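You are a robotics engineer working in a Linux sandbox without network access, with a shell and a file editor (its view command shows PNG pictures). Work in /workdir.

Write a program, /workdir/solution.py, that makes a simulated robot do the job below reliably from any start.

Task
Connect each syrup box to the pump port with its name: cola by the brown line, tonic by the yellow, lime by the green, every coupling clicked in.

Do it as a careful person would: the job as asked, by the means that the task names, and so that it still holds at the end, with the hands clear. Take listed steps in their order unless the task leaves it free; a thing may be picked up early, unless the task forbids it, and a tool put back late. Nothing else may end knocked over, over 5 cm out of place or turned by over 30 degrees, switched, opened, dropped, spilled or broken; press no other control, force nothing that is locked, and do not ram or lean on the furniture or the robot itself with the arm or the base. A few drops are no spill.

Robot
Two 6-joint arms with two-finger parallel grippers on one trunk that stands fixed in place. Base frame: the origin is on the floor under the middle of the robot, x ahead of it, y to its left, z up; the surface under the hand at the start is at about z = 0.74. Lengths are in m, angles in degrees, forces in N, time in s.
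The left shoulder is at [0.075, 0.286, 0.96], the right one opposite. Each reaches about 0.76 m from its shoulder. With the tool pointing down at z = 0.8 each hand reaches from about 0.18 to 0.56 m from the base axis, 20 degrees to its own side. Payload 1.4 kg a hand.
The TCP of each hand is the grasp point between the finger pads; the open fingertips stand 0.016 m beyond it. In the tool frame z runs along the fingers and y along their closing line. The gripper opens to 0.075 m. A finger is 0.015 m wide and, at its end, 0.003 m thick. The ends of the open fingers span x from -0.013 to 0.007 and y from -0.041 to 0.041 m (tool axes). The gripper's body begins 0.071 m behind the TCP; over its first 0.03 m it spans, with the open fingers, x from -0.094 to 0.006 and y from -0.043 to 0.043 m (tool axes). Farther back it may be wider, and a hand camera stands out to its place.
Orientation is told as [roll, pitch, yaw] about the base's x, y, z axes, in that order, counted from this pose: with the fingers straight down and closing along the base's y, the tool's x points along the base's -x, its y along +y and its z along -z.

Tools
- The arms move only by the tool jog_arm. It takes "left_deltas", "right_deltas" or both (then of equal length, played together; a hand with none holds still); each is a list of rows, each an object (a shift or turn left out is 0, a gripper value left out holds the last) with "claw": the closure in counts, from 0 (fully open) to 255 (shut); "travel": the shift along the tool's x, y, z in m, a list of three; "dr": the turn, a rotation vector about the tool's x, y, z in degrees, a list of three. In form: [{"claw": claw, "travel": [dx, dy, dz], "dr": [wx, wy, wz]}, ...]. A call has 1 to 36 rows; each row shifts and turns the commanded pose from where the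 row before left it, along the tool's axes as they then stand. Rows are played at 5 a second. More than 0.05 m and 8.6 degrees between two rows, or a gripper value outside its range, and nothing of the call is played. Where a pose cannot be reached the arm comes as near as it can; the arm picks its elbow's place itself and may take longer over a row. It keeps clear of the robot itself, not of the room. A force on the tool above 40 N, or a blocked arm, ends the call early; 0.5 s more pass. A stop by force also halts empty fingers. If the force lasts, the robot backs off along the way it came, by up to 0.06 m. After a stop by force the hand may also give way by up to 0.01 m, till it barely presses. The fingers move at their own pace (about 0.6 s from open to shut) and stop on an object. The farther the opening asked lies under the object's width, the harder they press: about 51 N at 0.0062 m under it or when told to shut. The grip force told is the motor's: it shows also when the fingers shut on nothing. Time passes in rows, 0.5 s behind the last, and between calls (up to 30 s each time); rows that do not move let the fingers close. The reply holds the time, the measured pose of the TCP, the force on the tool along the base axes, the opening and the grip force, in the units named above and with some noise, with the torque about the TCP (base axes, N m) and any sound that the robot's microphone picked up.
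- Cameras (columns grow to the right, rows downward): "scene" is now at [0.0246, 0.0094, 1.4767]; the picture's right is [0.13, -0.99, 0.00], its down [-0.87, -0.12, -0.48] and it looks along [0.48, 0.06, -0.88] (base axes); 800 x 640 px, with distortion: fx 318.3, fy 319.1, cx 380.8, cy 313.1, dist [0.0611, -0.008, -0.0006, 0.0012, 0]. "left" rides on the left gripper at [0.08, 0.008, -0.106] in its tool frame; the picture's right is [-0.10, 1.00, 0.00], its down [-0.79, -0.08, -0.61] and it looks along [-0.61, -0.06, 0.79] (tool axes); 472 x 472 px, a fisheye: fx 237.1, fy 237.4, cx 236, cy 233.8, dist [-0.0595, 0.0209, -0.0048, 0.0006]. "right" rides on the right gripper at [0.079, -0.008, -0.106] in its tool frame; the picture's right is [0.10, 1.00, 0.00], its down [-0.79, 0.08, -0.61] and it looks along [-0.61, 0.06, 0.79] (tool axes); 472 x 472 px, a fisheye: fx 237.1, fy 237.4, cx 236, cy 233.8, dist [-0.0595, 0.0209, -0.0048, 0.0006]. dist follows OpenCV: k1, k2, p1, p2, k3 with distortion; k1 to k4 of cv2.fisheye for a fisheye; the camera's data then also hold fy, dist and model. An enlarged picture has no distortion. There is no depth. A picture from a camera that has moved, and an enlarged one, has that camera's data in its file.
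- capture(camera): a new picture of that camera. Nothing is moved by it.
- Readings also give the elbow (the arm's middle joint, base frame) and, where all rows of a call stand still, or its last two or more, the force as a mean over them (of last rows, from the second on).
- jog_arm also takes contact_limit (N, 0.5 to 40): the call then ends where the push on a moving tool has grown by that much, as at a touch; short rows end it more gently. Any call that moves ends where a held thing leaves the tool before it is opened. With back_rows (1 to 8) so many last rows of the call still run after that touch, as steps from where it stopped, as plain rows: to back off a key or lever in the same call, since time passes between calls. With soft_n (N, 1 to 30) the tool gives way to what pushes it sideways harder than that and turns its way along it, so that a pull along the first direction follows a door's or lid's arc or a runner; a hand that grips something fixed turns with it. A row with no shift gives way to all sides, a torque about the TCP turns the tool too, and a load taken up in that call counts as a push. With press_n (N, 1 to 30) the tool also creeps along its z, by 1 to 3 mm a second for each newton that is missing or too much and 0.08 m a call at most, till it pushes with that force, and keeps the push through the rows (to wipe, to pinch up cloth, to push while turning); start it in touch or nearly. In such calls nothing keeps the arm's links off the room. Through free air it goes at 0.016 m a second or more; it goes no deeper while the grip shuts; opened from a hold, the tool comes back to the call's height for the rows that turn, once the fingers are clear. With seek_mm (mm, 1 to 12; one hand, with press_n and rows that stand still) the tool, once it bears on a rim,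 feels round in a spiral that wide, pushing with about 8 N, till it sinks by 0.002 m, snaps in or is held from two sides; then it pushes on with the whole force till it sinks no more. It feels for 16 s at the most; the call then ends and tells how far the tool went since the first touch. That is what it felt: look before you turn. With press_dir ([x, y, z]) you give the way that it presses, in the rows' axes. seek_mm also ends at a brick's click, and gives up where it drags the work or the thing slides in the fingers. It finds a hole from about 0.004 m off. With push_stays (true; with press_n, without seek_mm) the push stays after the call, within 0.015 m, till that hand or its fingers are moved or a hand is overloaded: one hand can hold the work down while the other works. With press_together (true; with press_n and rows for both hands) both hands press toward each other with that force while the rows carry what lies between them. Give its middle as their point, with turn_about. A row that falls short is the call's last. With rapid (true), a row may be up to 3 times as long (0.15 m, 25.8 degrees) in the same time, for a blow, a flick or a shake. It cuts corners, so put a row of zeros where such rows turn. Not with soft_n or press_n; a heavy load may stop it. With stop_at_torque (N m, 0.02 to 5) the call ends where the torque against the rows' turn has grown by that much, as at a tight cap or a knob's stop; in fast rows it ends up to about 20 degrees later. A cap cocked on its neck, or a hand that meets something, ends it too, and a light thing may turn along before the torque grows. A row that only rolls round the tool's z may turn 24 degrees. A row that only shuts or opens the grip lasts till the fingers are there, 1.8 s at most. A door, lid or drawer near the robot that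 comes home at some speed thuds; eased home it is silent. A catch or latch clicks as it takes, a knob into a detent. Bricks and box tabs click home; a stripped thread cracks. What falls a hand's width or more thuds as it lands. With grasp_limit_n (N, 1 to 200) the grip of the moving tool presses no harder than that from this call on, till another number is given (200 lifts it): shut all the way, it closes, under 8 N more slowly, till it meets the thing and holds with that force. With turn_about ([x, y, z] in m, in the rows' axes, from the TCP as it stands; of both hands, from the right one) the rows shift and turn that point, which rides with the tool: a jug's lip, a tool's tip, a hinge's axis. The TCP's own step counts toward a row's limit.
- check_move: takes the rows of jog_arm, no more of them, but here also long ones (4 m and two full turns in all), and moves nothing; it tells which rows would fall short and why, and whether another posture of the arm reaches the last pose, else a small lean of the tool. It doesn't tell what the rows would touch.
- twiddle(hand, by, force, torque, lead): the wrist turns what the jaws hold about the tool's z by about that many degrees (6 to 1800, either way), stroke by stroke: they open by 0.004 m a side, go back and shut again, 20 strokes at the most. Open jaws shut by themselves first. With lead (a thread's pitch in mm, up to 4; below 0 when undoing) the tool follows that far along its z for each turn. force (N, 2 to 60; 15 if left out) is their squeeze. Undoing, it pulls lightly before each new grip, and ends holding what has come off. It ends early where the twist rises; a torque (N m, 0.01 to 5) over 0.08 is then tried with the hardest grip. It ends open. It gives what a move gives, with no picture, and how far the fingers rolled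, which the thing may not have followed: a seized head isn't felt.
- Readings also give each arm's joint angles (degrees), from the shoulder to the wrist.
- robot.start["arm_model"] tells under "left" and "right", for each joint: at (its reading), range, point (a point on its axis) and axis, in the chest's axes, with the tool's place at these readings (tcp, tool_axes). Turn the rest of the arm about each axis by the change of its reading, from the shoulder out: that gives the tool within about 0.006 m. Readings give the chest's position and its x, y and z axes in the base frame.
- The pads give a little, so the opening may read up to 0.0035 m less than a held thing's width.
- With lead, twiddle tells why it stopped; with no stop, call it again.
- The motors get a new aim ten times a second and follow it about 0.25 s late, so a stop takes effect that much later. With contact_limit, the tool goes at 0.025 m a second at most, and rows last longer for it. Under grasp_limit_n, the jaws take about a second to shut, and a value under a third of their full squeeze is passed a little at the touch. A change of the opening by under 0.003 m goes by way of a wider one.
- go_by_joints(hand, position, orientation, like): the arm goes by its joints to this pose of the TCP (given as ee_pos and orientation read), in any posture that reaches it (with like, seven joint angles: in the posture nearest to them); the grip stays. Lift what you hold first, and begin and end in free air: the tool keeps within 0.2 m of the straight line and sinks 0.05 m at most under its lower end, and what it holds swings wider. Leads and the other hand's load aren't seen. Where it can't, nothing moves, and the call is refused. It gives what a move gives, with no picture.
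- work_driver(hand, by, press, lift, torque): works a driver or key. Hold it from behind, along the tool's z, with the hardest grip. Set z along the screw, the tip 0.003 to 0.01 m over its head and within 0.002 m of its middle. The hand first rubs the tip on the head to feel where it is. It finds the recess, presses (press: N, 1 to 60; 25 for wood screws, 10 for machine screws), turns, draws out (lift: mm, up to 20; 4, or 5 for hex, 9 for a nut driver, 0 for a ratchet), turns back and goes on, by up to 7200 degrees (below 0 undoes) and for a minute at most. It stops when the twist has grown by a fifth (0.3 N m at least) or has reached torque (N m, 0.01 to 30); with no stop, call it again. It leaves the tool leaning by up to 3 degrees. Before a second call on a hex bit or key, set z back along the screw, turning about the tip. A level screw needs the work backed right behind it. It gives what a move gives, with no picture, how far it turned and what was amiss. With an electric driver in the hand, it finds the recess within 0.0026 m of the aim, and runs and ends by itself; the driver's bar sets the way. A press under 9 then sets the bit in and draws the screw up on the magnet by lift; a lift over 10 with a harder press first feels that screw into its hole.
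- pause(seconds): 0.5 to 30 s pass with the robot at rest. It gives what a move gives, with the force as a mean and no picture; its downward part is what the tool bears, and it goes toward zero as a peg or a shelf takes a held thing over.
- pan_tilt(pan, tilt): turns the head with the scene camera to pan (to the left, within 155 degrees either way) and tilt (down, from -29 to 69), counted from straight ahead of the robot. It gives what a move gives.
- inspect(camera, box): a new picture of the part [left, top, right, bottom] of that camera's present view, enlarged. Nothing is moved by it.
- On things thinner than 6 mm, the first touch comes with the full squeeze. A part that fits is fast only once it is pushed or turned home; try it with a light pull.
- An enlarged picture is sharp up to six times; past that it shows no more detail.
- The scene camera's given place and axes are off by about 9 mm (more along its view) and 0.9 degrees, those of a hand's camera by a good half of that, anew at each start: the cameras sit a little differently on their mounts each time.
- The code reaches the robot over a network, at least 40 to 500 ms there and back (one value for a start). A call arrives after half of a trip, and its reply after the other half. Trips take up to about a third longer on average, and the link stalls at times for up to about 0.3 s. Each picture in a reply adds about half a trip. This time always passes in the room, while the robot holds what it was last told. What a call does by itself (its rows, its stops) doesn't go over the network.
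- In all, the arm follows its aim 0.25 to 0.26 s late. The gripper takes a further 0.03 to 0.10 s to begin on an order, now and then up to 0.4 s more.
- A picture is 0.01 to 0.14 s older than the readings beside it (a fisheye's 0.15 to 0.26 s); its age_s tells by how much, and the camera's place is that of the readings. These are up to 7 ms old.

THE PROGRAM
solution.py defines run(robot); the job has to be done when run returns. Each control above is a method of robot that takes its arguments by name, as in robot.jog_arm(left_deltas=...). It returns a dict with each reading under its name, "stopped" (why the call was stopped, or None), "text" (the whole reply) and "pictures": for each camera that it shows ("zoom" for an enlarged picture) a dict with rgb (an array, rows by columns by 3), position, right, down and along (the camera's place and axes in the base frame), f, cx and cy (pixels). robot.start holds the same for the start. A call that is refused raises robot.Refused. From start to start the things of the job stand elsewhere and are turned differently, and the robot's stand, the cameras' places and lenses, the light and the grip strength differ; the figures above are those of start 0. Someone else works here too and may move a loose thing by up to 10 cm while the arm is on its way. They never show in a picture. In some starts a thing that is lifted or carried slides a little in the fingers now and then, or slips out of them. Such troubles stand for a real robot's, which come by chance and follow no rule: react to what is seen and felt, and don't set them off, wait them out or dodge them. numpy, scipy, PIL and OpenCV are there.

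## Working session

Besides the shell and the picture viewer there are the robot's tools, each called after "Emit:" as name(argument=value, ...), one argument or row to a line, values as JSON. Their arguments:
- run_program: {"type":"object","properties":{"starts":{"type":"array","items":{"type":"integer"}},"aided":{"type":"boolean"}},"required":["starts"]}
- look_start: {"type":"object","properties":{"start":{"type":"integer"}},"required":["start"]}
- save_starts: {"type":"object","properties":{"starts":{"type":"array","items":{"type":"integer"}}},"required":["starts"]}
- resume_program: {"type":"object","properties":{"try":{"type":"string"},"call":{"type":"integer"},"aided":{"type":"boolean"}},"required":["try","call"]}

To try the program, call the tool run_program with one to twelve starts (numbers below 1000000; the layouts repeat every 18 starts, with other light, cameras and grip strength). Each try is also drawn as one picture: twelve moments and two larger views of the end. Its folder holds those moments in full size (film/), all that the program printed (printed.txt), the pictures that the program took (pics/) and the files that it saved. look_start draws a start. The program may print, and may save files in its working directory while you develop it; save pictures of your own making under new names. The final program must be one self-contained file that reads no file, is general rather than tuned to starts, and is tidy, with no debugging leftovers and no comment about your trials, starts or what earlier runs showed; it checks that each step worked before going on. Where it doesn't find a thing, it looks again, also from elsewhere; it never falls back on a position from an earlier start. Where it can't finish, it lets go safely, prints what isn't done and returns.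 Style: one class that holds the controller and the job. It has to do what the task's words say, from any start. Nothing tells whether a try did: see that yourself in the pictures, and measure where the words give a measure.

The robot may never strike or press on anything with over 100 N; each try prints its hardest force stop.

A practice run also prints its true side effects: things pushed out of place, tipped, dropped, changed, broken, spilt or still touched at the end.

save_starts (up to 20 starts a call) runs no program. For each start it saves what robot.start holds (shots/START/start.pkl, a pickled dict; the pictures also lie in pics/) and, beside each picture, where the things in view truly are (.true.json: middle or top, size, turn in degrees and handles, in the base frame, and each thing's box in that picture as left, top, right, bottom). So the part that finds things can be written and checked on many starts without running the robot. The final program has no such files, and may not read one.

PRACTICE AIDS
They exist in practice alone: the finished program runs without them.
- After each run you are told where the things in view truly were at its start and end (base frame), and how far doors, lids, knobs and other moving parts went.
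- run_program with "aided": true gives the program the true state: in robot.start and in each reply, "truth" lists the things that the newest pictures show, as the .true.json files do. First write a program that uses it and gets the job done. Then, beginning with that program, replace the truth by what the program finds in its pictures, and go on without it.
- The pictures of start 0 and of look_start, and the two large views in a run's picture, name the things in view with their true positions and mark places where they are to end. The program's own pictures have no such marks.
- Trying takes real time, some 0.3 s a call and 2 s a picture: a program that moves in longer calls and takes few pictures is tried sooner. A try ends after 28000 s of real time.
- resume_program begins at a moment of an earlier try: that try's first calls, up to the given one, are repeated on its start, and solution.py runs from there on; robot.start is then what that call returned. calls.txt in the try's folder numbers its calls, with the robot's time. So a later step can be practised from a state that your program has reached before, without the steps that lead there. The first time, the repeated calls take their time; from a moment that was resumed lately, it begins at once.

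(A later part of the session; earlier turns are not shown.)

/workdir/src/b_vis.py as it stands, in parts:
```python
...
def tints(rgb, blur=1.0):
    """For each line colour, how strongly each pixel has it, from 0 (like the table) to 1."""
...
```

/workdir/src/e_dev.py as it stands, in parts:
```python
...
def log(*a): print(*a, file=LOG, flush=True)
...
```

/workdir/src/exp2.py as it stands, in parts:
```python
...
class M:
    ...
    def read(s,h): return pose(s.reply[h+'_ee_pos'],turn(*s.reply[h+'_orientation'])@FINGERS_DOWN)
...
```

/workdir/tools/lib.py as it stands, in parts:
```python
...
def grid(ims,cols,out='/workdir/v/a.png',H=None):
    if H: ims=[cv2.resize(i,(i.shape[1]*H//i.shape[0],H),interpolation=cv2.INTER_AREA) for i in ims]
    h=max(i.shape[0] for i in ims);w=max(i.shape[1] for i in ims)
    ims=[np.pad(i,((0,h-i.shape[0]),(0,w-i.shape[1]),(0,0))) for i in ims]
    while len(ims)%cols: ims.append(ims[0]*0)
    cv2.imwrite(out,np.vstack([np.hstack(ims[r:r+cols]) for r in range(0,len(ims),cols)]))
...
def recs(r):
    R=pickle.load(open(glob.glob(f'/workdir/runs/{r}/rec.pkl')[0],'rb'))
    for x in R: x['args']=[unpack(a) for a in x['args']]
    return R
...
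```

```bash
cd /workdir && cat tools/lib.py tools/ov.py tools/sh.py; ls runs/013_start54; wc -l runs/013_*/log.txt; cut -c1-220 runs/013_start54/log.txt | head -70
```

```text
import pickle,glob,sys,time
def load_src(ns):
    for f in sorted(glob.glob('/workdir/src/[a-d]_*.py')): exec(compile(open(f).read(),f,'exec'),ns)
load_src(globals())
np.set_printoptions(precision=4,suppress=True,linewidth=200)
def draw(pic,frame,pts,im=None,col=(255,0,255),S=1):
    if im is None: im=cv2.resize(pic['rgb'][:,:,::-1],None,fx=S,fy=S,interpolation=cv2.INTER_CUBIC)
    for p in project(pic,apply(frame,pts)): cv2.circle(im,tuple(int(v) for v in np.rint(((p+.5)*S-.5)*16)),12,col,-1,cv2.LINE_AA,4)
    return im
def grid(ims,cols,out='/workdir/v/a.png',H=None):
    if H: ims=[cv2.resize(i,(i.shape[1]*H//i.shape[0],H),interpolation=cv2.INTER_AREA) for i in ims]
    h=max(i.shape[0] for i in ims);w=max(i.shape[1] for i in ims)
    ims=[np.pad(i,((0,h-i.shape[0]),(0,w-i.shape[1]),(0,0))) for i in ims]
    while len(ims)%cols: ims.append(ims[0]*0)
    cv2.imwrite(out,np.vstack([np.hstack(ims[r:r+cols]) for r in range(0,len(ims),cols)]))
def label(im,t): cv2.putText(im,t,(3,16),0,.55,(255,255,0),1,cv2.LINE_AA); return im
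def ang(f): return Rotation.from_matrix(f[:3,:3]).as_euler('xyz',degrees=True).round(1)
def rec(r): return pickle.load(open(glob.glob(f'/workdir/runs/{r}/rec.pkl')[0],'rb'))
def unpack(a):
    return {**a,'rgb':cv2.imdecode(a['rgb'],1)} if isinstance(a,dict) and a.get('packed') else a
def recs(r):
    R=pickle.load(open(glob.glob(f'/workdir/runs/{r}/rec.pkl')[0],'rb'))
    for x in R: x['args']=[unpack(a) for a in x['args']]
    return R
def topdown(pic,pitch=.002):
    v=top_view(pic,pose([.38,.04,.745]),pic['rgb'][:,:,::-1].copy(),(.26,.46),pitch)[0]
    for x in (.2,.3,.4,.5): cv2.line(v,(0,int((.64-x)/pitch)),(8,int((.64-x)/pitch)),(255,0,255))
    return v
# ov.py run[:i,j] ... : overview pictures seen from above
exec(open('/workdir/tools/lib.py').read())
ims=[]
for a in sys.argv[2:]:
    r,_,sel=a.partition(':'); R=[(i,x) for i,x in enumerate(recs(r)) if x['fn']=='find_couplings']
    if sel: R=[R[k] for k in eval('['+sel+']')]
    ims+=[label(topdown(x['args'][0]),f"{r} #{i} {x['key'][0]} {x['key'][1]}") for i,x in R]
grid(ims,int(sys.argv[1]))
# sh.py cols size run:i,j ... : recorded pictures with the fitted model
exec(open('/workdir/tools/lib.py').read())
ims=[]
for a in sys.argv[3:]:
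    r,_,sel=a.partition(':'); R=recs(r)
    for i in eval('['+sel+']'):
        x=R[i]; pic=x['args'][0]; o=x['out']; fn=x['fn']
        if fn=='find_station': im=draw(pic,o[0],station_edges(*x['args'][1:3])[0]); im[x['args'][4]==0]//=2
        elif fn=='find_hole': im=draw(pic,o[0],hole_edges()[0]); im[x['args'][3]==0]//=2
        elif fn.endswith('_coupling'): im=draw(pic,o[0],coupling_edges(inverse(o[0])[:3,3])[0])
        elif fn=='find_fingers': im=draw(pic,o[0],finger_edges(x['args'][2])[0])
        else: im=pic['rgb'][:,:,::-1].copy()
        ims.append(label(im,f'{r} #{i}'))
grid(ims,int(sys.argv[1]),H=int(sys.argv[2]))
calls.txt
film
film.png
log.txt
pics
printed.txt
rec.pkl
solution.py
   196 runs/013_start0/log.txt
   223 runs/013_start11/log.txt
   184 runs/013_start14/log.txt
   372 runs/013_start16/log.txt
   220 runs/013_start17/log.txt
   388 runs/013_start18/log.txt
   167 runs/013_start3/log.txt
   395 runs/013_start36/log.txt
   139 runs/013_start5/log.txt
   978 runs/013_start54/log.txt
   241 runs/013_start7/log.txt
   366 runs/013_start9/log.txt
  3869 total
  #0 find_ports [(0.91, 'box', 'COLA', [0.511, 0.246]), (0.91, 'box', 'TONIC', [0.509, 0.142]), (0.9, 'box', 'LIME', [0.508, 0.038])] 1.6s
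  #1 find_ports [(0.91, 'box', 'LIME', [0.508, 0.038]), (0.93, 'pump', 'TONIC', [0.491, -0.232]), (0.9, 'pump', 'LIME', [0.49, -0.153]), (0.89, 'pump', 'COLA', [0.49, -0.074])] 1.9s
order U
== ('pump', 'COLA') t 5.9
  #2 find_couplings [(0.52, [0.519, 0.28], 78), (0.5, [0.184, 0.41], 59), (0.46, [0.172, -0.425], -54)] 1.9s
  #3 find_couplings [(0.65, [0.181, 0.41], 59), (0.42, [0.517, 0.269], 72), (0.41, [0.171, -0.425], -54)] 2.1s
  #4 find_couplings [(0.49, [0.672, -0.319], -5), (0.46, [0.178, -0.425], -54), (0.42, [0.405, -0.215], 108)] 2.0s
  SETBACK the coupling lay out of reach t 18.9
== ('pump', 'COLA') t 50.4
  #5 find_couplings [(0.54, [0.186, 0.41], 59), (0.51, [0.517, 0.277], 78), (0.44, [0.4, 0.218], -96)] 1.9s
  #6 find_couplings [(0.64, [0.181, 0.41], 59), (0.44, [0.517, 0.269], 72), (0.39, [0.397, 0.208], -102)] 2.1s
  #7 find_couplings [(0.5, [0.672, -0.319], 0), (0.44, [0.178, -0.425], -54), (0.44, [0.399, 0.226], -96)] 1.9s
  SETBACK the coupling lay out of reach t 60.6
== ('pump', 'COLA') t 92.1
  #8 find_couplings [(0.49, [0.519, 0.28], 78), (0.46, [0.186, 0.41], 59), (0.42, [0.4, 0.217], -96)] 2.0s
  #9 find_couplings [(0.63, [0.181, 0.41], 59), (0.44, [0.517, 0.269], 72), (0.41, [0.169, -0.425], -59)] 1.9s
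  #10 find_couplings [(0.48, [0.672, -0.319], 0), (0.46, [0.178, -0.425], -59), (0.44, [0.399, 0.224], -96)] 1.4s
  SETBACK the coupling lay out of reach t 102.2
== ('pump', 'COLA') t 133.7
  #11 find_couplings [(0.48, [0.519, 0.28], 78), (0.45, [0.184, 0.41], 59), (0.41, [0.4, 0.217], -96)] 1.6s
  #12 find_couplings [(0.65, [0.181, 0.41], 59), (0.44, [0.517, 0.269], 72), (0.41, [0.171, -0.425], -59)] 1.9s
  #13 find_couplings [(0.5, [0.672, -0.319], -5), (0.45, [0.399, 0.224], -96), (0.44, [0.178, -0.425], -59)] 1.8s
  SETBACK the coupling lay out of reach t 143.4
== ('pump', 'COLA') t 175.0
  #14 find_couplings [(0.5, [0.517, 0.277], 78), (0.47, [0.184, 0.41], 59), (0.43, [0.4, 0.218], -96)] 2.0s
  #15 find_couplings [(0.64, [0.181, 0.41], 59), (0.43, [0.171, -0.425], -54), (0.43, [0.517, 0.271], 72)] 1.6s
  #16 find_couplings [(0.49, [0.672, -0.319], -5), (0.47, [0.178, -0.425], -54), (0.44, [0.399, 0.226], -96)] 2.0s
  SETBACK the coupling lay out of reach t 184.8
== ('pump', 'LIME') t 216.3
  #17 find_couplings [(0.97, [0.444, 0.245], 89), (0.93, [0.46, -0.28], -84)] 0.2s
   check True every row is in reach
  grip choice right rpy [ -0. -22.  -8.] w 0.037 True clutter 0.15 margin 18 1.1s
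  #18 find_fingers (array([ 1.7, -5.8,  4. ,  0. , -0. , -0. ]), array([0.68, 0.61])) 0.4s
    reach err [-2.8  4.8 -2.4] moved [-11.  27. -20.  -4.  21.  81.] miss [-0.4 -0.1 -0.3  0.1  0.9  0.8] t 227.5
  #19 find_lying_coupling (0.035, array([-7.5, -9.8, -4.8,  1.2, -0.7, -4. ]), array([0.36, 0.89], dtype=float32)) 1.9s
    reach err [ 2.6 -0.8  2.3] moved [ 1.  2.  6. -8.  1.  7.] miss [ 0.1  0.2  0.4 -0.1 -0.1  0.2] t 231.5
  #20 find_lying_coupling (0.008, array([-2.1, -3.2, -0.7,  0.2,  0.1,  0.3]), array([0.39, 0.86])) 0.4s
    reach err [-0.8 -1.4  2. ] moved [ 0.  2.  3. -5. -0.  0.] miss [ 0.1  0.3 -0.  -0.5 -0.1 -0.2] t 233.7
  #21 find_lying_coupling (0.008, array([-0.7,  0.6,  2. , -0. ,  0.6, -0. ]), array([0.53, 0.88])) 0.4s
  grip 0.0166 51.1
    reach err [ 1.9  1.  -1. ] moved [ 11. -25.   8.  -9. -15. -87.] miss [-0.1 -0.1 -0.3  0.9 -0.4 -0.9] t 241.4
  #22 find_station (array([-2.5,  9.7,  9.8,  0.6, -2.7,  0.5]), array([0.71, 0.81, 0.61], dtype=float32)) 1.7s
    reach err [-1.6 -1.5 -1.8] moved [  7.  11.   8. -20.   2.   4.] miss [ 0.1 -0.2 -0.1 -0.2  0.1  0.3] t 245.8
  #23 find_held_coupling (0.004, array([ 0.7,  0.9, -0.2, -0.2,  2.2, -0.7]), array([0.49, 0.75])) 0.4s
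  #24 find_hole (array([-0.1, -0.3, -3.2]), array([0.75, 1.  ], dtype=float32)) 0.1s
    reach err [-1.   0.3 -0.4] moved [-1.  2. -4. -2. -0. -2.] miss [-0.2 -0.1  0.  -0.2 -0.1  0.3] t 248.7
    bear 8 tip [ 6.3 -1.9  2. ] [-0.2 -0.7 -0.1] 
   ! 254.9 ['heard: snap']
    bear 24 tip [17.8 -2.9 -0.9] [-0.1 -1.5 -0.5] SNAP
    bear -6 tip [12.3  0.8 -2.9] [-0.4  0.6  0. ] 
    bear 0 tip [15.6 -0.3 -1.5] [-0.3 -0.2 -0.2] 
== ('box', 'LIME') t 263.6
  #25 find_couplings [(0.93, [0.453, 0.215], 48)] 0.2s
  grip choice left rpy [  0. -30.   0.] w 0.034 True clutter 0.07 margin 54 1.3s
  #26 find_fingers (array([-2.1, -6.5, -5. , -0. , -0. ,  0.1]), array([0.59, 0.67])) 0.4s
    reach err [-3.9  0.6 -4. ] moved [  0.  19.  -5. -26.  27.  45.] miss [ 0.3 -0.2 -0.4  0.   0.9  0.8] t 272.2
  #27 find_lying_coupling (0.035, array([ -0.4,  18.4, -10.1,   0.8,  -3.2,  -1.4]), array([0.37, 0.54], dtype=float32)) 1.8s
    reach err [1.5 0.1 2.1] moved [  1.   2.   9. -14.   4.  -1.] miss [ 0.1  0.3  0.   0.1 -0.  -0. ] t 276.0
  #28 find_lying_coupling (0.008, array([-0.1,  0.3,  3.1, -1.5, -0.4,  4.5]), array([0.42, 0.48])) 0.4s
    reach err [0.5 0.1 4.6] moved [ 0.  3.  0. -2.  1.  5.] miss [-0.2  0.6  0.3 -0.9 -0.4  0.6] t 278.1
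  #29 find_lying_coupling (0.008, array([0.2, 1.6, 0.7, 0.4, 0.7, 0.4]), array([0.46, 0.43])) 0.3s
    reach err [1.4 1.  3.6] moved [-0. -0.  0.  0. -0.  1.] miss [-0.   0.6 -0.2  0.  -0.6 -0.1] t 279.9
  #30 find_lying_coupling (0.008, array([ 2.6,  0.8, -0.8, -0.7, -0.6,  0.4]), array([0.45, 0.35])) 0.5s
    reach err [ 0.7 -1.5  3.9] moved [-0.  0. -0. -0. -0.  0.] miss [-0.3  0.3  0.9 -1.6 -0.2 -0.2] t 281.8
  #31 find_lying_coupling (0.008, array([-0.8,  0.1,  0.1,  0.3,  0.7, -0.7]), array([0.46, 0.42])) 0.5s
  grip 0.0165 51.2
    reach err [ 1.4 -2.8 -8.4] moved [ 14. -11. -15.  14. -16. -38.] miss [-0.  -1.  -0.7  1.8  0.3 -0.7] t 288.4
  #32 find_station (array([-2.8, -4.4, 11.6, -2.1,  0.8,  2.4]), array([0.71, 0.76, 0.55], dtype=float32)) 1.6s
    reach err [-2.7  1.9 -4.1] moved [  4.  12.   2. -12.   1.   7.] miss [ 0.1 -0.1 -0.7  0.4  0.3 -0.3] t 292.5
  #33 find_held_coupling (0.004, array([-3.4, -0.8,  3. , -0.7,  7.6, -0.3]), array([0.47, 0.66])) 0.4s
```

```bash
cd /workdir && cat > tools/summ.py <<'E'
import sys,re,glob
for r in sys.argv[1:]:
  for d in sorted(glob.glob(f'/workdir/runs/{r}'),key=lambda d:int(d.split('start')[-1].split('_')[0])):
    out=[];cur=None
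    for n,l in enumerate(open(d+'/log.txt'),1):
        if l.startswith('order'): out.append(l.split()[1])
        if l.startswith('=='):
            m=re.match(r"== \('(\w)\w*', '(\w)",l); out.append(f'| {m[1]}{m[2]}@{n}')
        if 'grip choice' in l: out.append(l.split()[2][0].upper()+('' if 'True' in l else '(lay)'))
        if 'SETBACK' in l:
            s=l.split('SETBACK')[1]
            for k,v in (('out of reach','REACH'),('get round','ROUND'),('40 N','F40'),('blocked','BLOCK'),('coupling was not where','LOC'),('port was not','PORT'),('hole was','HOLE'),('in the fingers','HELD'),('not to be seen','UNSEEN'),('squarely','SQUARE'),('click','NOCLICK'),('stuck','STUCK'),('left the','DROP')):
                if k in s: out.append(v);break
            else: out.append(s.strip()[:40])
        if 'SNAP' in l: out.append('ok')
        if 'Traceback' in l: out.append('EXC')
    print(d.split('/')[-1],' '.join(out))
E
python3 tools/summ.py '013_*'; python3 tools/ov.py 3 013_start54:0,1,2 013_start14:0,1,2
```

```text
013_start0 T | pC@4 R ok | bL@30 L ok | bT@52 L ok | bC@73 L ok | pL@96 R ROUND | pL@111 R LOC | pL@121 R ROUND | pL@135 R ROUND | pL@149 R ROUND | pT@163 R F40 | pT@172 R ok
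013_start3 U | pC@4 R ok | pL@30 R LOC | pL@36 R LOC | pL@42 R LOC | pL@48 R LOC | pL@54 R LOC | bL@60 L ok | bT@86 L ok | pT@107 R LOC | pT@113 R LOC | pT@119 R LOC | pT@125 R LOC | pT@131 R LOC | bC@137 L ok
013_start5 U | pC@4 R ok | pL@27 R ok | bL@48 L ok | bT@70 L ok | pT@93 R ok | bC@117 L ok
013_start7 U | pC@4 R ok | pL@27 R ok | bL@48 L ok | bT@72 L ok | pT@93 R BLOCK | pT@119 R BLOCK | pT@150 R PORT | pT@169 R PORT | pT@192 R PORT | bC@215 L ok
013_start9 T | pC@4 L ok | bL@30 L ROUND | bL@44 L LOC | bL@52 L ROUND | bL@66 L LOC | bL@72 L LOC | bT@78 L ROUND | bT@92 L ok | bC@113 L ok | pL@140 L ROUND | pL@154 L ROUND | pL@168 L ROUND | pL@182 L ROUND | pL@196 L BLOCK | pT@207 R HOLE | pT@262 R BLOCK | pT@289 R BLOCK | pT@316 R F40 | pT@325 R ok
013_start11 T | pC@4 R HELD | pC@26 R HELD | pC@47 R ok | bL@69 L LOC | bL@76 L ROUND | bL@90 L ROUND | bL@104 L LOC | bL@110 L ok | bT@142 L ok | bC@163 L ok | pL@188 REACH | pL@191 REACH | pL@194 REACH | pL@197 REACH | pL@200 REACH | pT@203 R ok
013_start14 H | pC@4 REACH | pC@9 REACH | pC@14 REACH | pC@19 REACH | pC@24 REACH | pL@29 R LOC | pL@37 R ok | bL@62 L ok | pT@92 R ok | bT@115 L LOC | bT@125 L LOC | bT@133 L LOC | bT@141 L LOC | bT@149 L LOC | bC@157 R(lay) LOC | bC@165 REACH | bC@170 REACH | bC@175 REACH | bC@180 REACH
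013_start16 U | pC@4 L ok | pL@36 R HOLE | pL@85 R LOC | pL@91 R BLOCK | pL@117 R BLOCK | pL@142 R PORT | bL@165 L ok | bT@190 L ok | pT@214 L PORT | pT@230 R ROUND | pT@244 R NOCLICK | pT@291 R LOC | pT@297 R LOC | bC@303 L ROUND | bC@317 L ROUND | bC@331 L ROUND | bC@345 L ROUND | bC@359 L ROUND
013_start17 A | pC@4 L ok | pL@27 R ok | pT@49 R ok | bL@70 L F40 | bL@79 L ROUND | bL@93 L F40 | bL@106 L stopped in row 2 (left hand): the force  | bL@117 L F40 | bT@126 L ROUND | bT@140 L ROUND | bT@154 L ROUND | bT@168 L ROUND | bT@182 L ROUND | bC@196 L ok
013_start18 A | pC@4 R ok | pL@29 R ok | pT@50 R ok | bL@72 L BLOCK | bL@97 L stopped in row 3 (left hand): the force  | bL@119 L stopped in row 4 (left hand): the force  | bL@144 L stopped in row 3 (left hand): the force  | bL@169 L ROUND | bT@183 L ROUND | bT@200 L HOLE | bT@237 L HOLE | bT@268 L BLOCK | bT@306 L F40 | bC@339 L F40 | bC@348 L F40 | bC@357 L ROUND | bC@371 L stopped in row 5 (left hand): the force  | bC@380 L stopped in row 4 (left hand): the force 
013_start36 T | pC@4 R BLOCK | pC@32 R HOLE | pC@59 R HOLE | pC@86 R HOLE | pC@113 R HOLE | bL@140 L ok | bT@162 L ok | bC@183 L ok | pL@206 R F40 | pL@219 R ROUND | pL@233 R ROUND | pL@247 R ROUND | pL@261 R F40 | pT@270 R ROUND | pT@284 R BLOCK | pT@319 R HOLE | pT@348 R PORT | pT@367 R HOLE
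013_start54 U | pC@4 REACH | pC@9 REACH | pC@14 REACH | pC@19 REACH | pC@24 REACH | pL@29 R ok | bL@52 L ok | bT@81 L ok | pT@106 R ok | bC@127 REACH | bC@299 REACH | bC@469 REACH | bC@639 REACH | bC@809 REACH
```

View /workdir/v/a.png

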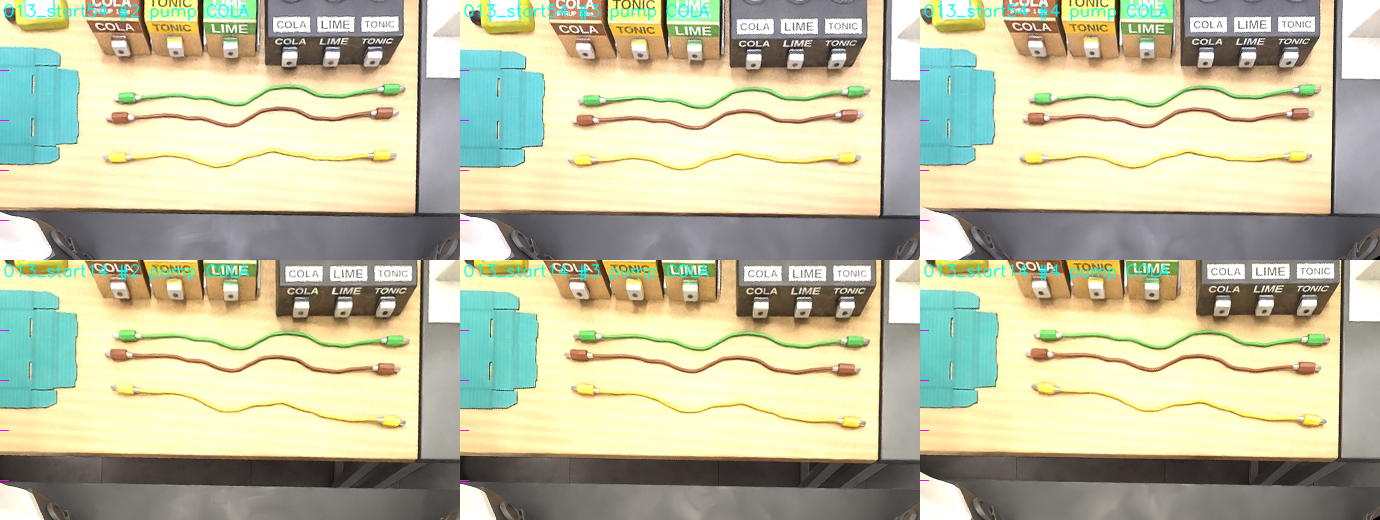

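```bash
cd /workdir && cat > tools/t9.py <<'E'
exec(open('/workdir/tools/lib.py').read())
ims=[]
for r in ['013_start54','013_start14','013_start3']:
    R=[x for x in recs(r) if x['fn']=='find_couplings']
    pic=R[0]['args'][0]; T=tints(pic['rgb'],.7)
    print(pic['rgb'].shape, np.median(pic['rgb'][250:300,300:600].reshape(-1,3),axis=0))
    ims.append(pic['rgb'][:,:,::-1].copy()); ims.append(np.uint8(255*np.dstack([np.clip(2.5*T[k]-.4,0,1) for k in ('yellow','green','brown')])))
grid(ims,2,H=330)
E
python3 tools/t9.py; ls shots | wc -l; ls runs | tr '\n' ' '
```

```text
(640, 800, 3) [254. 247. 195.]
(640, 800, 3) [255. 253. 192.]
(640, 800, 3) [254. 235. 179.]
18
002_start10 003_start10 004_start10 005_start10 006_start10 007_start0 007_start13 008_start0 009_start0 010_start0 011_start18 011_start21 011_start23 011_start27 011_start29 011_start35 012_start0 012_start13 013_start0 013_start11 013_start14 013_start16 013_start17 013_start18 013_start3 013_start36 013_start5 013_start54 013_start7 013_start9 
```

View /workdir/v/a.png

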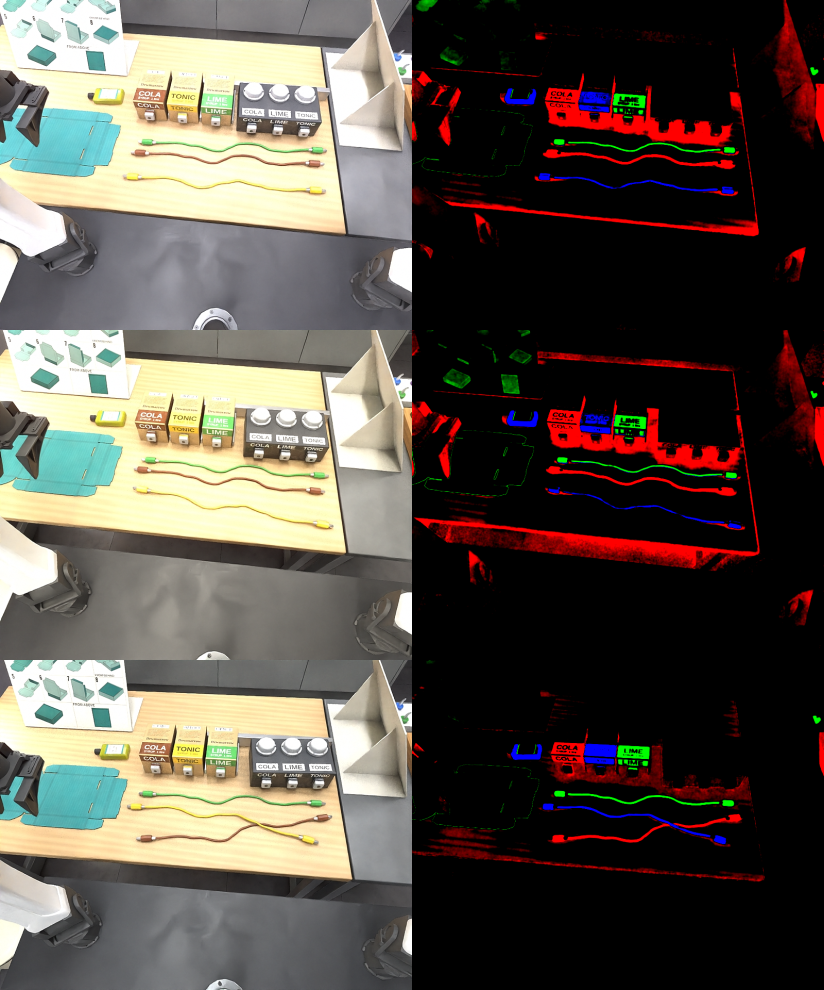

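```bash
cd /workdir && s(){ echo "-- $1"; sed -n "$2p" runs/013_start$1/log.txt | sed 's/array//g; s/, dtype=float32//; s/  */ /g; s/find_//' | cut -c1-170; }; s 3 30,35; s 3 107,112; s 14 29,36; s 14 115,124; s 11 69,75; s 9 44,51; s 16 85,90
```

```text
-- 3
== ('pump', 'LIME') t 57.4
 #12 couplings [(1.0, [0.484, -0.278], -90), (1.0, [0.474, 0.25], 89), (0.22, [0.478, 0.206], -78)] 0.4s
 grip choice right rpy [ 0. -30. 0.] w 0.034 True clutter 0.09 margin 17 0.8s
 reach err [-0.8 1. -2.6] moved [ 35. 42. -19. -16. 28. 125.] miss [ 0.2 -0.3 0.1 0.1 0.8 0.7] t 64.6
 #13 lying_coupling (0.035, ([-23.9, -8.1, -5.1, -0.5, 1.1, 6. ]), ([0.25, 0.47])) 1.8s
 SETBACK the coupling was not where it had been seen t 64.6
-- 3
== ('pump', 'TONIC') t 200.1
 #39 couplings [(1.0, [0.309, -0.226], -66), (0.45, [0.65, 0.446], 6), (0.44, [0.615, 0.365], -84)] 0.4s
 grip choice right rpy [ 0. -30. -8.] w 0.037 True clutter 0.14 margin 14 1.1s
 reach err [-2.2 0. -1.9] moved [ 53. 10. 30. -33. 28. 128.] miss [ 0.3 -0.1 -0.2 0.2 0.8 0.7] t 205.7
 #40 lying_coupling (0.035, ([-23.4, 2.3, -2.3, 1. , -2. , -6.1]), ([0.2, 0.4])) 1.8s
 SETBACK the coupling was not where it had been seen t 205.7
-- 14
== ('pump', 'LIME') t 111.5
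 #17 couplings [(0.99, [0.477, -0.287], -90), (0.86, [0.487, 0.245], 89)] 0.3s
 check True every row is in reach
 grip choice right rpy [ 9.2 -29.7 -4.6] w 0.026 True clutter 0.27 margin 17 1.6s
 #18 fingers (([ 7.7, -0.9, -5.9, -0. , -0.1, 0. ]), ([0.65, 0.59])) 0.3s
 reach err [-2.1 5.2 -2.6] moved [ -9. 25. -15. -12. 30. 82.] miss [-0.3 -0.4 0.2 -0.4 1. 0.4] t 124.6
 #19 lying_coupling (0.035, ([-11.9, -1.3, -7.7, -2.1, -3.9, 4.1]), ([0.27, 0.62])) 2.1s
 SETBACK the coupling was not where it had been seen t 124.6
-- 14
== ('box', 'TONIC') t 297.4
 #48 couplings [(0.52, [0.662, 0.464], 6), (0.4, [0.621, 0.442], 96), (0.39, [0.664, 0.376], 6)] 0.5s
 #49 couplings [(0.53, [0.663, 0.464], 6), (0.38, [0.662, 0.376], -12), (0.37, [0.621, 0.442], 96)] 0.4s
 #50 couplings [(0.53, [0.668, 0.379], 6), (0.45, [0.664, 0.463], 6), (0.35, [0.63, 0.374], -174)] 0.5s
 grip choice left rpy [ 17.2 -28.9 -24.5] w 0.040 True clutter 0.01 margin 48 9.6s
 reach err [-2.9 0.7 11. ] moved [ 28. 56. -49. -40. 4. 12.] miss [ 0.3 2.1 -1.6 -0.2 0.7 0. ] t 321.1
 #51 lying_coupling (0.035, ([20.5, 13.7, 5.9, -0.2, -0.5, -3.9]), ([0.29, 0.33])) 1.5s
 reach err [14.6 -0.3 31.7] moved [ -1. 9. -14. -0. -2. -5.] miss [-0.2 2.3 0.6 1.6 -0.3 -0. ] t 325.4
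 #52 lying_coupling (0.008, ([-1.4, 1.3, 12. , -2. , 0.8, -2.3]), ([0.16, 0.31])) 0.3s
 SETBACK the coupling was not where it had been seen t 325.4
-- 11
== ('box', 'LIME') t 139.2
 #28 couplings [(0.99, [0.498, -0.211], -96), (0.96, [0.535, 0.325], 84), (0.25, [0.534, 0.281], -78)] 0.5s
 grip choice left rpy [ 0. -22. 8.] w 0.037 True clutter 0.02 margin 25 1.2s
 #29 fingers (([ 2.8, 3. , 5.3, -0. , -0.1, 0.1]), ([0.65, 0.7 ])) 0.3s
 reach err [-5.4 -1.5 -3.3] moved [-18. 42. -47. 6. 22. 74.] miss [ 0.1 0.5 -1.6 0.6 0.8 1. ] t 148.6
 #30 lying_coupling (0.035, ([17. , 28.7, -9.1, 1.1, 0.2, 5.4]), ([0.31, 0.2 ])) 1.5s
 SETBACK the coupling was not where it had been seen t 148.6
-- 9
== ('box', 'LIME') t 73.1
 #18 couplings [(0.98, [0.463, -0.115], -90), (0.93, [0.477, 0.433], 89), (0.28, [0.319, -0.511], -59)] 0.6s
 grip choice left rpy [ 0. -30. -8.] w 0.037 True clutter 0.01 margin 50 1.5s
 reach err [-37.7 -19.7 -40.1] moved [ 22. 34. 0. -35. 24. 93.] miss [-0.9 -3.5 -3.5 -1.9 2.3 1.7] t 79.6
 #19 lying_coupling (0.035, ([-29.6, 27.3, -4.9, -0.8, 0.3, -12.3]), ([0.37, 0.48])) 1.9s
 reach err [-22.2 -19.3 -22.9] moved [ 3. -5. 17. -21. -2. -10.] miss [-1.6 -2.2 -1.8 -1. 2. 1.3] t 83.3
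 #20 lying_coupling (0.008, ([-10. , 8.6, -2.2, -0.3, 0.9, 3.4]), ([0.08, 0.2 ])) 0.3s
 SETBACK the coupling was not where it had been seen t 83.3
-- 16
== ('pump', 'LIME') t 156.3
 #34 couplings [(0.99, [0.48, -0.146], -72), (0.93, [0.463, 0.359], 66), (0.22, [0.402, 0.127], 132)] 0.4s
 grip choice right rpy [ 0. -30. 0.] w 0.034 True clutter 0.01 margin 18 1.2s
 reach err [-2.9 1.6 -2.4] moved [ 52. 46. -28. -14. 27. 121.] miss [-0. -0.5 0.4 -0.8 0.8 -0.5] t 162.4
 #35 lying_coupling (0.035, ([-26.9, 8.5, -0.9, -0.9, -1.2, 3.3]), ([0.28, 0.54])) 1.7s
 SETBACK the coupling was not where it had been seen t 162.4
```

```bash
cd /workdir && python3 tools/sh.py 3 420 013_start3:13,40 013_start14:19 013_start11:30 013_start9:19 013_start16:35
```

```text
(no output)
```

View /workdir/v/a.png

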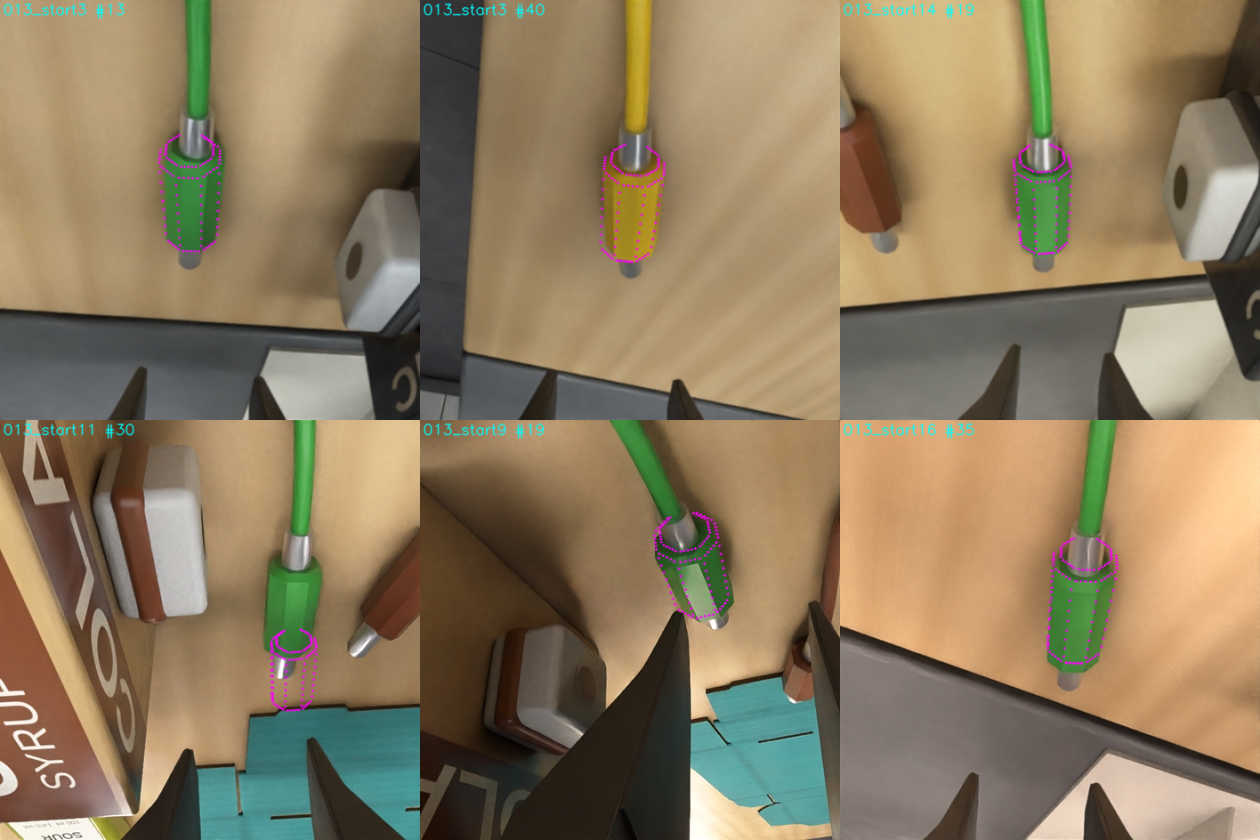

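```bash
cd /workdir && cat > tools/lg.sh <<'E'
#!/bin/bash
# lg.sh run range [run range...]
while [ $# -gt 0 ]; do echo "-- $1"; sed -n "$2p" /workdir/runs/$1/log.txt | sed 's/array//g; s/, dtype=float32//; s/  */ /g; s/find_//; s/_coupling//; s/[][(),]//g; s/\. / /g; s/ [0-9.]*s$//' | cut -c1-190; shift 2; done
E
chmod +x tools/lg.sh; tools/lg.sh 013_start9 30,43 013_start0 96,110 013_start7 93,118 013_start36 4,31 013_start18 72,96
```

```text
-- 013_start9
== 'box' 'LIME' t 53.4
 #12 couplings 0.98 0.463 -0.115 -90 0.92 0.477 0.433 89 0.28 0.319 -0.511 -59
 grip choice left rpy  0 -30 -8 w 0.037 True clutter 0.01 margin 50
 reach err -3.5 -0.1 -3.7 moved  20 30 -3 -36 25 97 miss  0.3 -0.5 0.1 -0.6 0.7 0.4 t 59.9
 #13 lying 0.035 -22.7 31.4 -9.6 1.9 -0.9 -10.4 0.36 0.42
 reach err 23.6 21.4 24.6 moved  2 -4 15 -21 4 -8 miss  0.9 2.1 1 3.6 -4 -0.8 t 63.3
 #14 lying 0.008 -1.9 -0.5 3.7 2.5 -0.9 4.4 0.47 0.9 
 reach err 29.9 25.4 38.9 moved  1 4 -5 5 4 5 miss  0.9 3.5 2.3 2 -5.1 -0.3 t 65.7
 #15 lying 0.008 -1  0.3 -0.7 0.7 0.5 0.4 0.56 0.86
 reach err 28.1 24.7 38.5 moved  1 0 -0 1 1 1 miss  0.4 3.8 1.2 2.8 -6.3 -0.9 t 67.7
 #16 lying 0.008 -2  1.9 -0  0.2 0.6 -0.3 0.46 0.93
 reach err 28 25.6 36.7 moved  0 0 0 -0 1 -0 miss  0.1 3.4 1.2 3 -7.5 -1.1 t 69.7
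 #17 lying 0.008 -0.8 3  -2  0.5 0.1 -0.1 0.45 0.91
 SETBACK the fingers did not get round the coupling t 69.7
-- 013_start0
== 'pump' 'LIME' t 204.7
 #33 couplings 0.98 0.463 -0.247 -72 0.21 0.447 -0.2 96 0.2 0.402 -0.064 -48
 grip choice right rpy  -0 -30 8 w 0.037 True clutter 0.00 margin 41
 reach err  0.1 1.4 -1.9 moved  40 31 -1 -37 28 102 miss  0.2 -0.3 0.1 0.2 0.8 0.4 t 211.0
 #34 lying 0.035  5.9 11.8 -2.1 4.6 0.4 -1.7 0.46 0.83
 reach err -1.7 -0.3 14.1 moved -1 2 4 -9 1 1 miss -0.3 1.7 0.8 -3 -0.7 0.4 t 214.5
 #35 lying 0.008  5  -2.5 -2  1.7 -0.3 -0.1 0.45 0.85
 reach err  0.8 3.4 35  moved -0 -1 4 -6 1 -1 miss -0.9 5 1 -5.3 -1.2 0.3 t 217.0
 #36 lying 0.008 -0.1 -0.5 -1.8 -0.2 0.3 0.1 0.51 0.92
 reach err  0.1 3 34.5 moved -0 0 1 -1 -0 -0 miss -1 5.2 0.4 -4.6 -1.4 0.1 t 219.1
 #37 lying 0.008  0.3 -1.4 -2.5 -0.3 0.1 -0.2 0.5  0.89
 reach err  0.3 3 34  moved -0 0 0 -0 -0 -0 miss -0.9 5.2 0.3 -4.5 -1.3 0.3 t 221.0
 #38 lying 0.008  0.3 -1.2 -2.5 -0.4 0  -0.1 0.51 0.91
 SETBACK the fingers did not get round the coupling t 221.0
 ! 223.2 'stopped in row 3 right hand: the force on the tool passed its limit at 40 N the readings are from after the stop; the commanded pose is now the measured one'
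-- 013_start7
== 'pump' 'TONIC' t 197.2
 #33 couplings 0.96 0.279 -0.178 -72 0.49 0.6 0.431 6 0.42 0.558 0.496 89
 grip choice right rpy  -0 -30 8 w 0.037 True clutter 0.00 margin 11
 reach err -2.1 0.3 -1.8 moved  66 10 31 -32 28 130 miss  0.2 -0.5 0.2 -0.2 0.8 1.1 t 202.7
 #34 lying 0.035 -1.8 4.5 -5.4 -0.1 -0  -3  0.39 0.91
 reach err 1.1 0.6 0.2 moved  0 8 1 -8 0 4 miss -0 0.1 -0 0.3 -0.1 0.1 t 206.2
 #35 lying 0.008  0.5 -1.1 1.5 -0.2 0.4 0.2 0.42 0.87
 reach err -1.3 -1.5 1.4 moved -0 4 2 -5 -0 -0 miss -0 0.4 -0.2 -0.4 -0.1 -0  t 208.9
 #36 lying 0.008  1.1 0.5 0.1 -0.1 0.2 -0.1 0.46 0.81
 grip 0.0166 52.3
 reach err -3.2 4.2 -4.1 moved -23 -14 -14 -9 -19 -91 miss -0.4 -0.4 -0.3 0.1 0.6 -1.2 t 216.0
 #37 station -10.2 7.6 5.5 -0.6 -1  -2.8 0.62 0.73 0.51
 reach err  2.5 -0.4 1.8 moved  8 14 6 -19 7 8 miss  0.1 0 0.3 -0 -0.2 0.5 t 220.3
 #38 held 0.004 2  0.1 0.3 0.4 2.2 0.4 0.53 0.69
 #39 hole -0.1 3.2 -0.4 0.53 0.97
 reach err  1.4 -2.8 0.3 moved -1 3 -4 -1 1 -2 miss  0.3 -0 0.1 -0 -0 1.2 t 223.5
 bear 8 tip  6.5 -2.5 1.4 -0.6 -0.3 0.4 
 bear 24 tip  33.4 -15.1 -0.9 -1 -3.6 -2.2 
 bear 24 tip  35.2 -17.9 -2.4 -3 0.4 -1.2 
 bear 24 tip  35.6 -18.9 -2.8 -3.3 1.1 -1.5 
 bear 24 tip  37.3 -15.7 -2.9 -2.5 1.3 1  
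 bear 24 tip  36.8 -17.5 -1.7 -3.6 1.1 -0.7 
 ! 248.1 'stopped in row 9 right hand: the arm was blocked; the commanded pose is now the measured one'
 SETBACK stopped in row 9 right hand: the arm was blocked; the commanded pose is now the measured one t 248.1
 lay  0.283 -0.177 0.745 -74.99918368172182
 reach err  3.4 -2.5 0.2 moved 19 -3 14 32 11 94 miss  0.5 -0.4 0.6 0.3 -1.2 4.3 t 253.8
-- 013_start36
== 'pump' 'COLA' t 5.7
 #2 couplings 0.98 0.402 -0.262 -84 0.93 0.382 0.277 89 0.22 0.399 -0.218 84
 check True every row is in reach
 grip choice right rpy  0 -30 0 w 0.034 True clutter 0.04 margin 18
 #3 fingers -2.6 -4.9 -2.4 -0  -0  0  0.64 0.57
 reach err -4.6 3.2 -2.7 moved  -3 17 -3 -10 29 82 miss -0.3 -0 -0.5 0 0.9 0.5 t 18.8
 #4 lying 0.035 -1.7 -1.3 -5.1 1.5 -0.5 -4.4 0.41 0.89
 reach err 3.2 1.3 1.9 moved  0 5 2 -7 1 6 miss -0.1 0.1 0.5 -0.1 -0 0  t 22.4
 #5 lying 0.008 -2.7 -1.5 0.6 0.1 0.4 0.4 0.46 0.92
 reach err  0.4 -1.9 0.7 moved  0 3 2 -5 -0 -0 miss  0.2 0 0.1 -0.2 -0.3 -0  t 24.6
 #6 lying 0.008 -0.3 -2  0.7 -0.2 0.2 0.1 0.46 0.85
 grip 0.0164 50.9
 reach err -5.3 -4.3 -1.3 moved  17 -18 -4 -10 -15 -78 miss  0.2 1 -1.5 0.1 0.1 -0.4 t 31.8
 #7 station -3.5 8  11  1.8 -2.2 1.2 0.74 0.81 0.66
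 reach err 3.3 1.6 0.4 moved  5 14 3 -19 2 3 miss  0 -0.6 1.3 -0.8 -0.2 -0  t 35.2
 #8 held 0.004  1.2 0.7 0.7 0.1 0.6 -0.7 0.48 0.86
 #9 hole  1.5 -0.9 -2.1 0.75 1 
 reach err 1.3 1.1 0.8 moved -2 2 -4 -1 -1 -3 miss  0 0.1 -0.1 0.5 0.3 0.5 t 37.9
 bear 8 tip  6.5 -0.4 2.5 -0 -0.6 0.1 
 bear 24 tip 28.6 4.6 0.2  1.6 -3.1 -0.6 
 bear 24 tip 30.4 3.8 -1.3 0.4 0.3 0.2 
 bear 24 tip 30.8 2.5 -1.3  0 0.7 -0.4 
 bear 24 tip 30.8 5 -1.2 1.5 1.1 1.5 
 bear 24 tip 31.4 3.4 -0.3  0.4 0.3 -0  
 ! 61.1 'stopped in row 9 right hand: the arm was blocked; the commanded pose is now the measured one'
 SETBACK stopped in row 9 right hand: the arm was blocked; the commanded pose is now the measured one t 61.1
 lay  0.397 -0.258 0.745 -87.95149589948186
 reach err 5.6 1.6 3.6 moved -17 -3 12 27 17 78 miss -0.3 0.2 0.7 -0.1 -0.6 -0.1 t 67.1
-- 013_start18
== 'box' 'LIME' t 138.0
 #25 couplings 0.93 0.438 0.256 53 0.23 0.412 0.221 -131 0.21 0.387 -0.134 -41
 grip choice left rpy  0 -30 0 w 0.034 True clutter 0.00 margin 53
 #26 fingers  2.9 1.4 -9.8 -0  -0  -0  0.61 0.5 
 reach err -6.3 -2.7 -2.8 moved  -4 15 1 -28 28 46 miss -0.3 0.1 -0.5 -0.5 0.8 0.6 t 145.9
 #27 lying 0.035 15.1 -5.2 -5.1 -1.5 -1.2 2.1 0.39 0.88
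 reach err  3.6 -1 1.2 moved  -2 7 1 -11 2 1 miss -0.1 -0.1 0.4 0.3 -0.1 0  t 149.8
 #28 lying 0.008 -1.8 2.6 1.8 0  0.5 -0  0.47 0.89
 reach err -0.4 0.8 0.6 moved -0 3 2 -4 -0 0 miss -0 0.1 -0.1 -0.1 -0.3 -0.1 t 151.9
 #29 lying 0.008 -0.9 0.9 0.5 0.3 0.2 -0.2 0.54 0.88
 grip 0.0165 51.0
 reach err -0.5 -0.4 -0.7 moved  20 -11 -15 14 -12 -35 miss -0 0.1 -0.3 0.2 0 -0.6 t 158.1
 #30 station  -7.9 -12.4 6.6 -2  1  0.5 0.74 0.75 0.59
 reach err  0.4 2.1 -2.2 moved  5 13 1 -13 0 5 miss  0.2 -0.1 -0.5 0.7 0 0.5 t 162.1
 #31 held 0.004 -1.7 -0.9 0.2 0.1 0.5 -0.7 0.51 0.86
 #32 hole  1  2.1 -1.3 0.68 1 
 reach err 0.6 1.7 0.3 moved -3 3 -6 2 -1 -2 miss  0.2 0.1 -0.1 0 0.1 0.3 t 164.7
 bear 8 tip 10.6 2.1 1.7 -0.1 -1 0.5 
 bear 24 tip 16.4 2.3 1   0.6 -0.2 0.4 
 bear 24 tip 16.3 2.3 0.5 0.9 0.8 0.4 
 bear 24 tip 16.2 1.5 0.6  1.1 1.3 -2.3 
 ! 180.6 'stopped in row 10 left hand: the arm was blocked hand on something outside; the commanded pose is now the measured one'
 SETBACK stopped in row 10 left hand: the arm was blocked hand on something outside; the commanded pose is now the measured one t 180.6
 lay 0.447 0.264 0.746 55.86931010250774
 reach err -0.5 2.1 16.1 moved -21 -11 25 -3 14 33 miss  0 2.2 1.2 -4.1 -0.6 0.1 t 185.5
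```

```bash
cd /workdir && tools/lg.sh 013_start17 70,92 013_start17 126,139 013_start16 303,316 013_start11 4,25 | grep -v "lying\|fingers "; ls runs/013_start9/film; sed -n 1,6p runs/013_start9/calls.txt
```

```text
-- 013_start17
== 'box' 'LIME' t 144.1
 #25 couplings 0.91 0.478 0.281 48 0.19 0.346 0.118 -131 0.19 0.457 -0.128 -5
 grip choice left rpy  0 -30 0 w 0.034 True clutter 0.00 margin 63
 reach err -3.2 -0.9 -2.8 moved  41 23 10 -50 24 85 miss -0.1 -0.2 -0.2 -0.4 0.4 -0  t 149.6
 reach err  0.3 -1.4 4.8 moved  1 4 3 -8 3 3 miss -0.1 0.7 0.2 -0.8 0.1 -0.3 t 153.3
 ! 155.9 'stopped in row 4 left hand: the force on the tool passed its limit at 40 N the readings are from after the stop; the commanded pose is now the measured one'
 SETBACK stopped in row 4 left hand: the force on the tool passed its limit at 40 N the readings are from after the stop; the commanded pose is now the measured one t 155.9
== 'box' 'LIME' t 158.9
 #28 couplings 0.92 0.48 0.281 48 0.19 0.346 0.118 -131 0.18 0.337 0.071 108
 grip choice left rpy  0 -30 0 w 0.034 True clutter 0.00 margin 63
 reach err -0.4 -1.2 -5.5 moved  40 24 8 -49 21 78 miss  0 -0.7 -0.2 0.7 0.6 0.6 t 164.1
 reach err  0.9 -1.4 3.1 moved  1 4 3 -8 3 3 miss -0.1 0.4 0.1 -0.3 0.2 -0  t 167.9
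 reach err  2.4 2.6 22.3 moved  1 1 -0 -0 4 1 miss -0.8 3.1 0 -2.3 -3.1 -0.7 t 170.0
 reach err  2 1.6 23.2 moved -0 0 -1 1 -0 -0 miss -1 3.1 0.4 -2.9 -3.3 -0.6 t 172.0
 reach err  1 2.2 23.2 moved -0 0 -0 0 -0 -1 miss -0.9 3.2 0.3 -3 -3.1 -0  t 174.1
-- 013_start17
== 'box' 'TONIC' t 228.5
 #46 couplings 0.96 0.31 0.205 78 0.45 0.615 0.448 12 0.42 0.609 0.533 12
 grip choice left rpy  0 -22 0 w 0.026 True clutter 0.13 margin 12
 reach err  0.3 -2.8 -17.6 moved  58 9 31 -34 17 131 miss  0.7 -3.4 -0.5 3.4 1.9 1  t 234.9
 reach err  1.4 -2.8 -11.6 moved  0 6 3 -9 2 4 miss  0.5 -2.3 -0.1 2.7 1.5 0.3 t 238.9
 reach err 2.7 1 6  moved  1 1 -0 -1 2 -2 miss  0.1 1.2 0.2 -0.6 -0.6 1.1 t 241.0
 reach err 2.5 1.9 5  moved -0 -0 0 -0 -1 1 miss  0.4 0.3 1.3 -2.3 -0.4 -0.4 t 243.0
 reach err  1.6 -0 4.8 moved  0 -0 0 -1 -0 0 miss  0 0.5 0.8 -1.6 -0.2 0.1 t 244.9
-- 013_start16
== 'box' 'COLA' t 574.5
 #113 couplings 0.97 0.484 0.383 53 0.79 0.499 0.01 12 0.32 0.469 -0.454 89
 grip choice left rpy  0 -30 0 w 0.034 True clutter 0.00 margin 66
 reach err  0.1 0.6 -5.9 moved  26 25 9 -54 21 75 miss  0.4 -1 0.3 0.3 0.9 0.5 t 580.6
 reach err 4 0.3 1.5 moved  -4 2 4 -12 -3 -6 miss -0.1 -0 0.2 0.7 -0.3 -0.4 t 584.5
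 reach err -3.7 -0.3 2.8 moved -2 2 6 -9 -3 5 miss -0.1 0.5 0.7 -2.6 -0.4 0.4 t 586.9
 reach err -4.2 1.3 6.2 moved  -2 -3 9 -13 -4 1 miss  0.3 1.6 -0.3 -1.9 -0.1 -0.4 t 589.1
 reach err -5 0.1 2.8 moved -0 0 0 -1 -1 -1 miss -0.1 1 -0.3 -1.6 -0.5 0.4 t 591.3
-- 013_start11
== 'pump' 'COLA' t 5.1
 #2 couplings 0.98 0.459 -0.236 -90 0.93 0.466 0.299 89 0.27 0.457 -0.19 78
 check True every row is in reach
 grip choice right rpy  0 -30 0 w 0.034 True clutter 0.06 margin 10
 reach err -3.7 5.9 -2.3 moved  -2 32 -27 5 28 90 miss -0.6 -0.5 0.3 -0.7 0.8 0.3 t 19.2
 reach err  1 -1 -1.8 moved  -2 -2 14 -12 3 -3 miss  0.2 -0.3 0.2 0.2 0.1 -0.1 t 23.3
 reach err 2.7 1.5 3.1 moved  0 6 -6 4 -2 4 miss -0.1 0.4 0.3 0 -0.1 0.3 t 25.6
 reach err 1.4 1.2 1.3 moved  0 0 -1 1 -0 0 miss -0.1 0.5 -0.4 0.6 -0.1 0.2 t 27.5
 grip 0.0162 56.4
 reach err -1.5 -3.1 -3.3 moved  12 -20 5 -24 -13 -79 miss  0.3 -0.2 -0.3 -0.2 0 -0.6 t 34.8
 #8 station -15  -17.9 -6.8 -0.9 2.4 1.3 0.76 0.8  0.59
 reach err -3.3 0.8 -2.7 moved  3 11 6 -15 -0 1 miss -0.2 -0.1 -0.4 0.1 0.2 -0.3 t 39.7
 #9 held 0.004  4.3 2.2 -3.1 -0.7 -9.5 1.4 0.11 0.19
 #10 held 0.01  -5.9 -10.2 3  -0.7 3.3 -1  0.38 0.41
 lay  0.431 -0.255 0.75  -91.98814071485305
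 reach err  0.8 0.5 -0.9 moved -15 9 -11 38 13 76 miss -0.1 -0.3 0.2 0.2 -0.2 1  t 46.9
00_0s.png
01_23s.png
02_56s.png
03_83s.png
04_110s.png
05_140s.png
06_187s.png
07_234s.png
08_292s.png
09_365s.png
10_487s.png
11_595s.png
1 1.1 s jog_arm
2 1.9 s jog_arm
3 3.2 s pan_tilt
4 3.4 s capture
5 3.6 s inspect
6 5.9 s inspect
```

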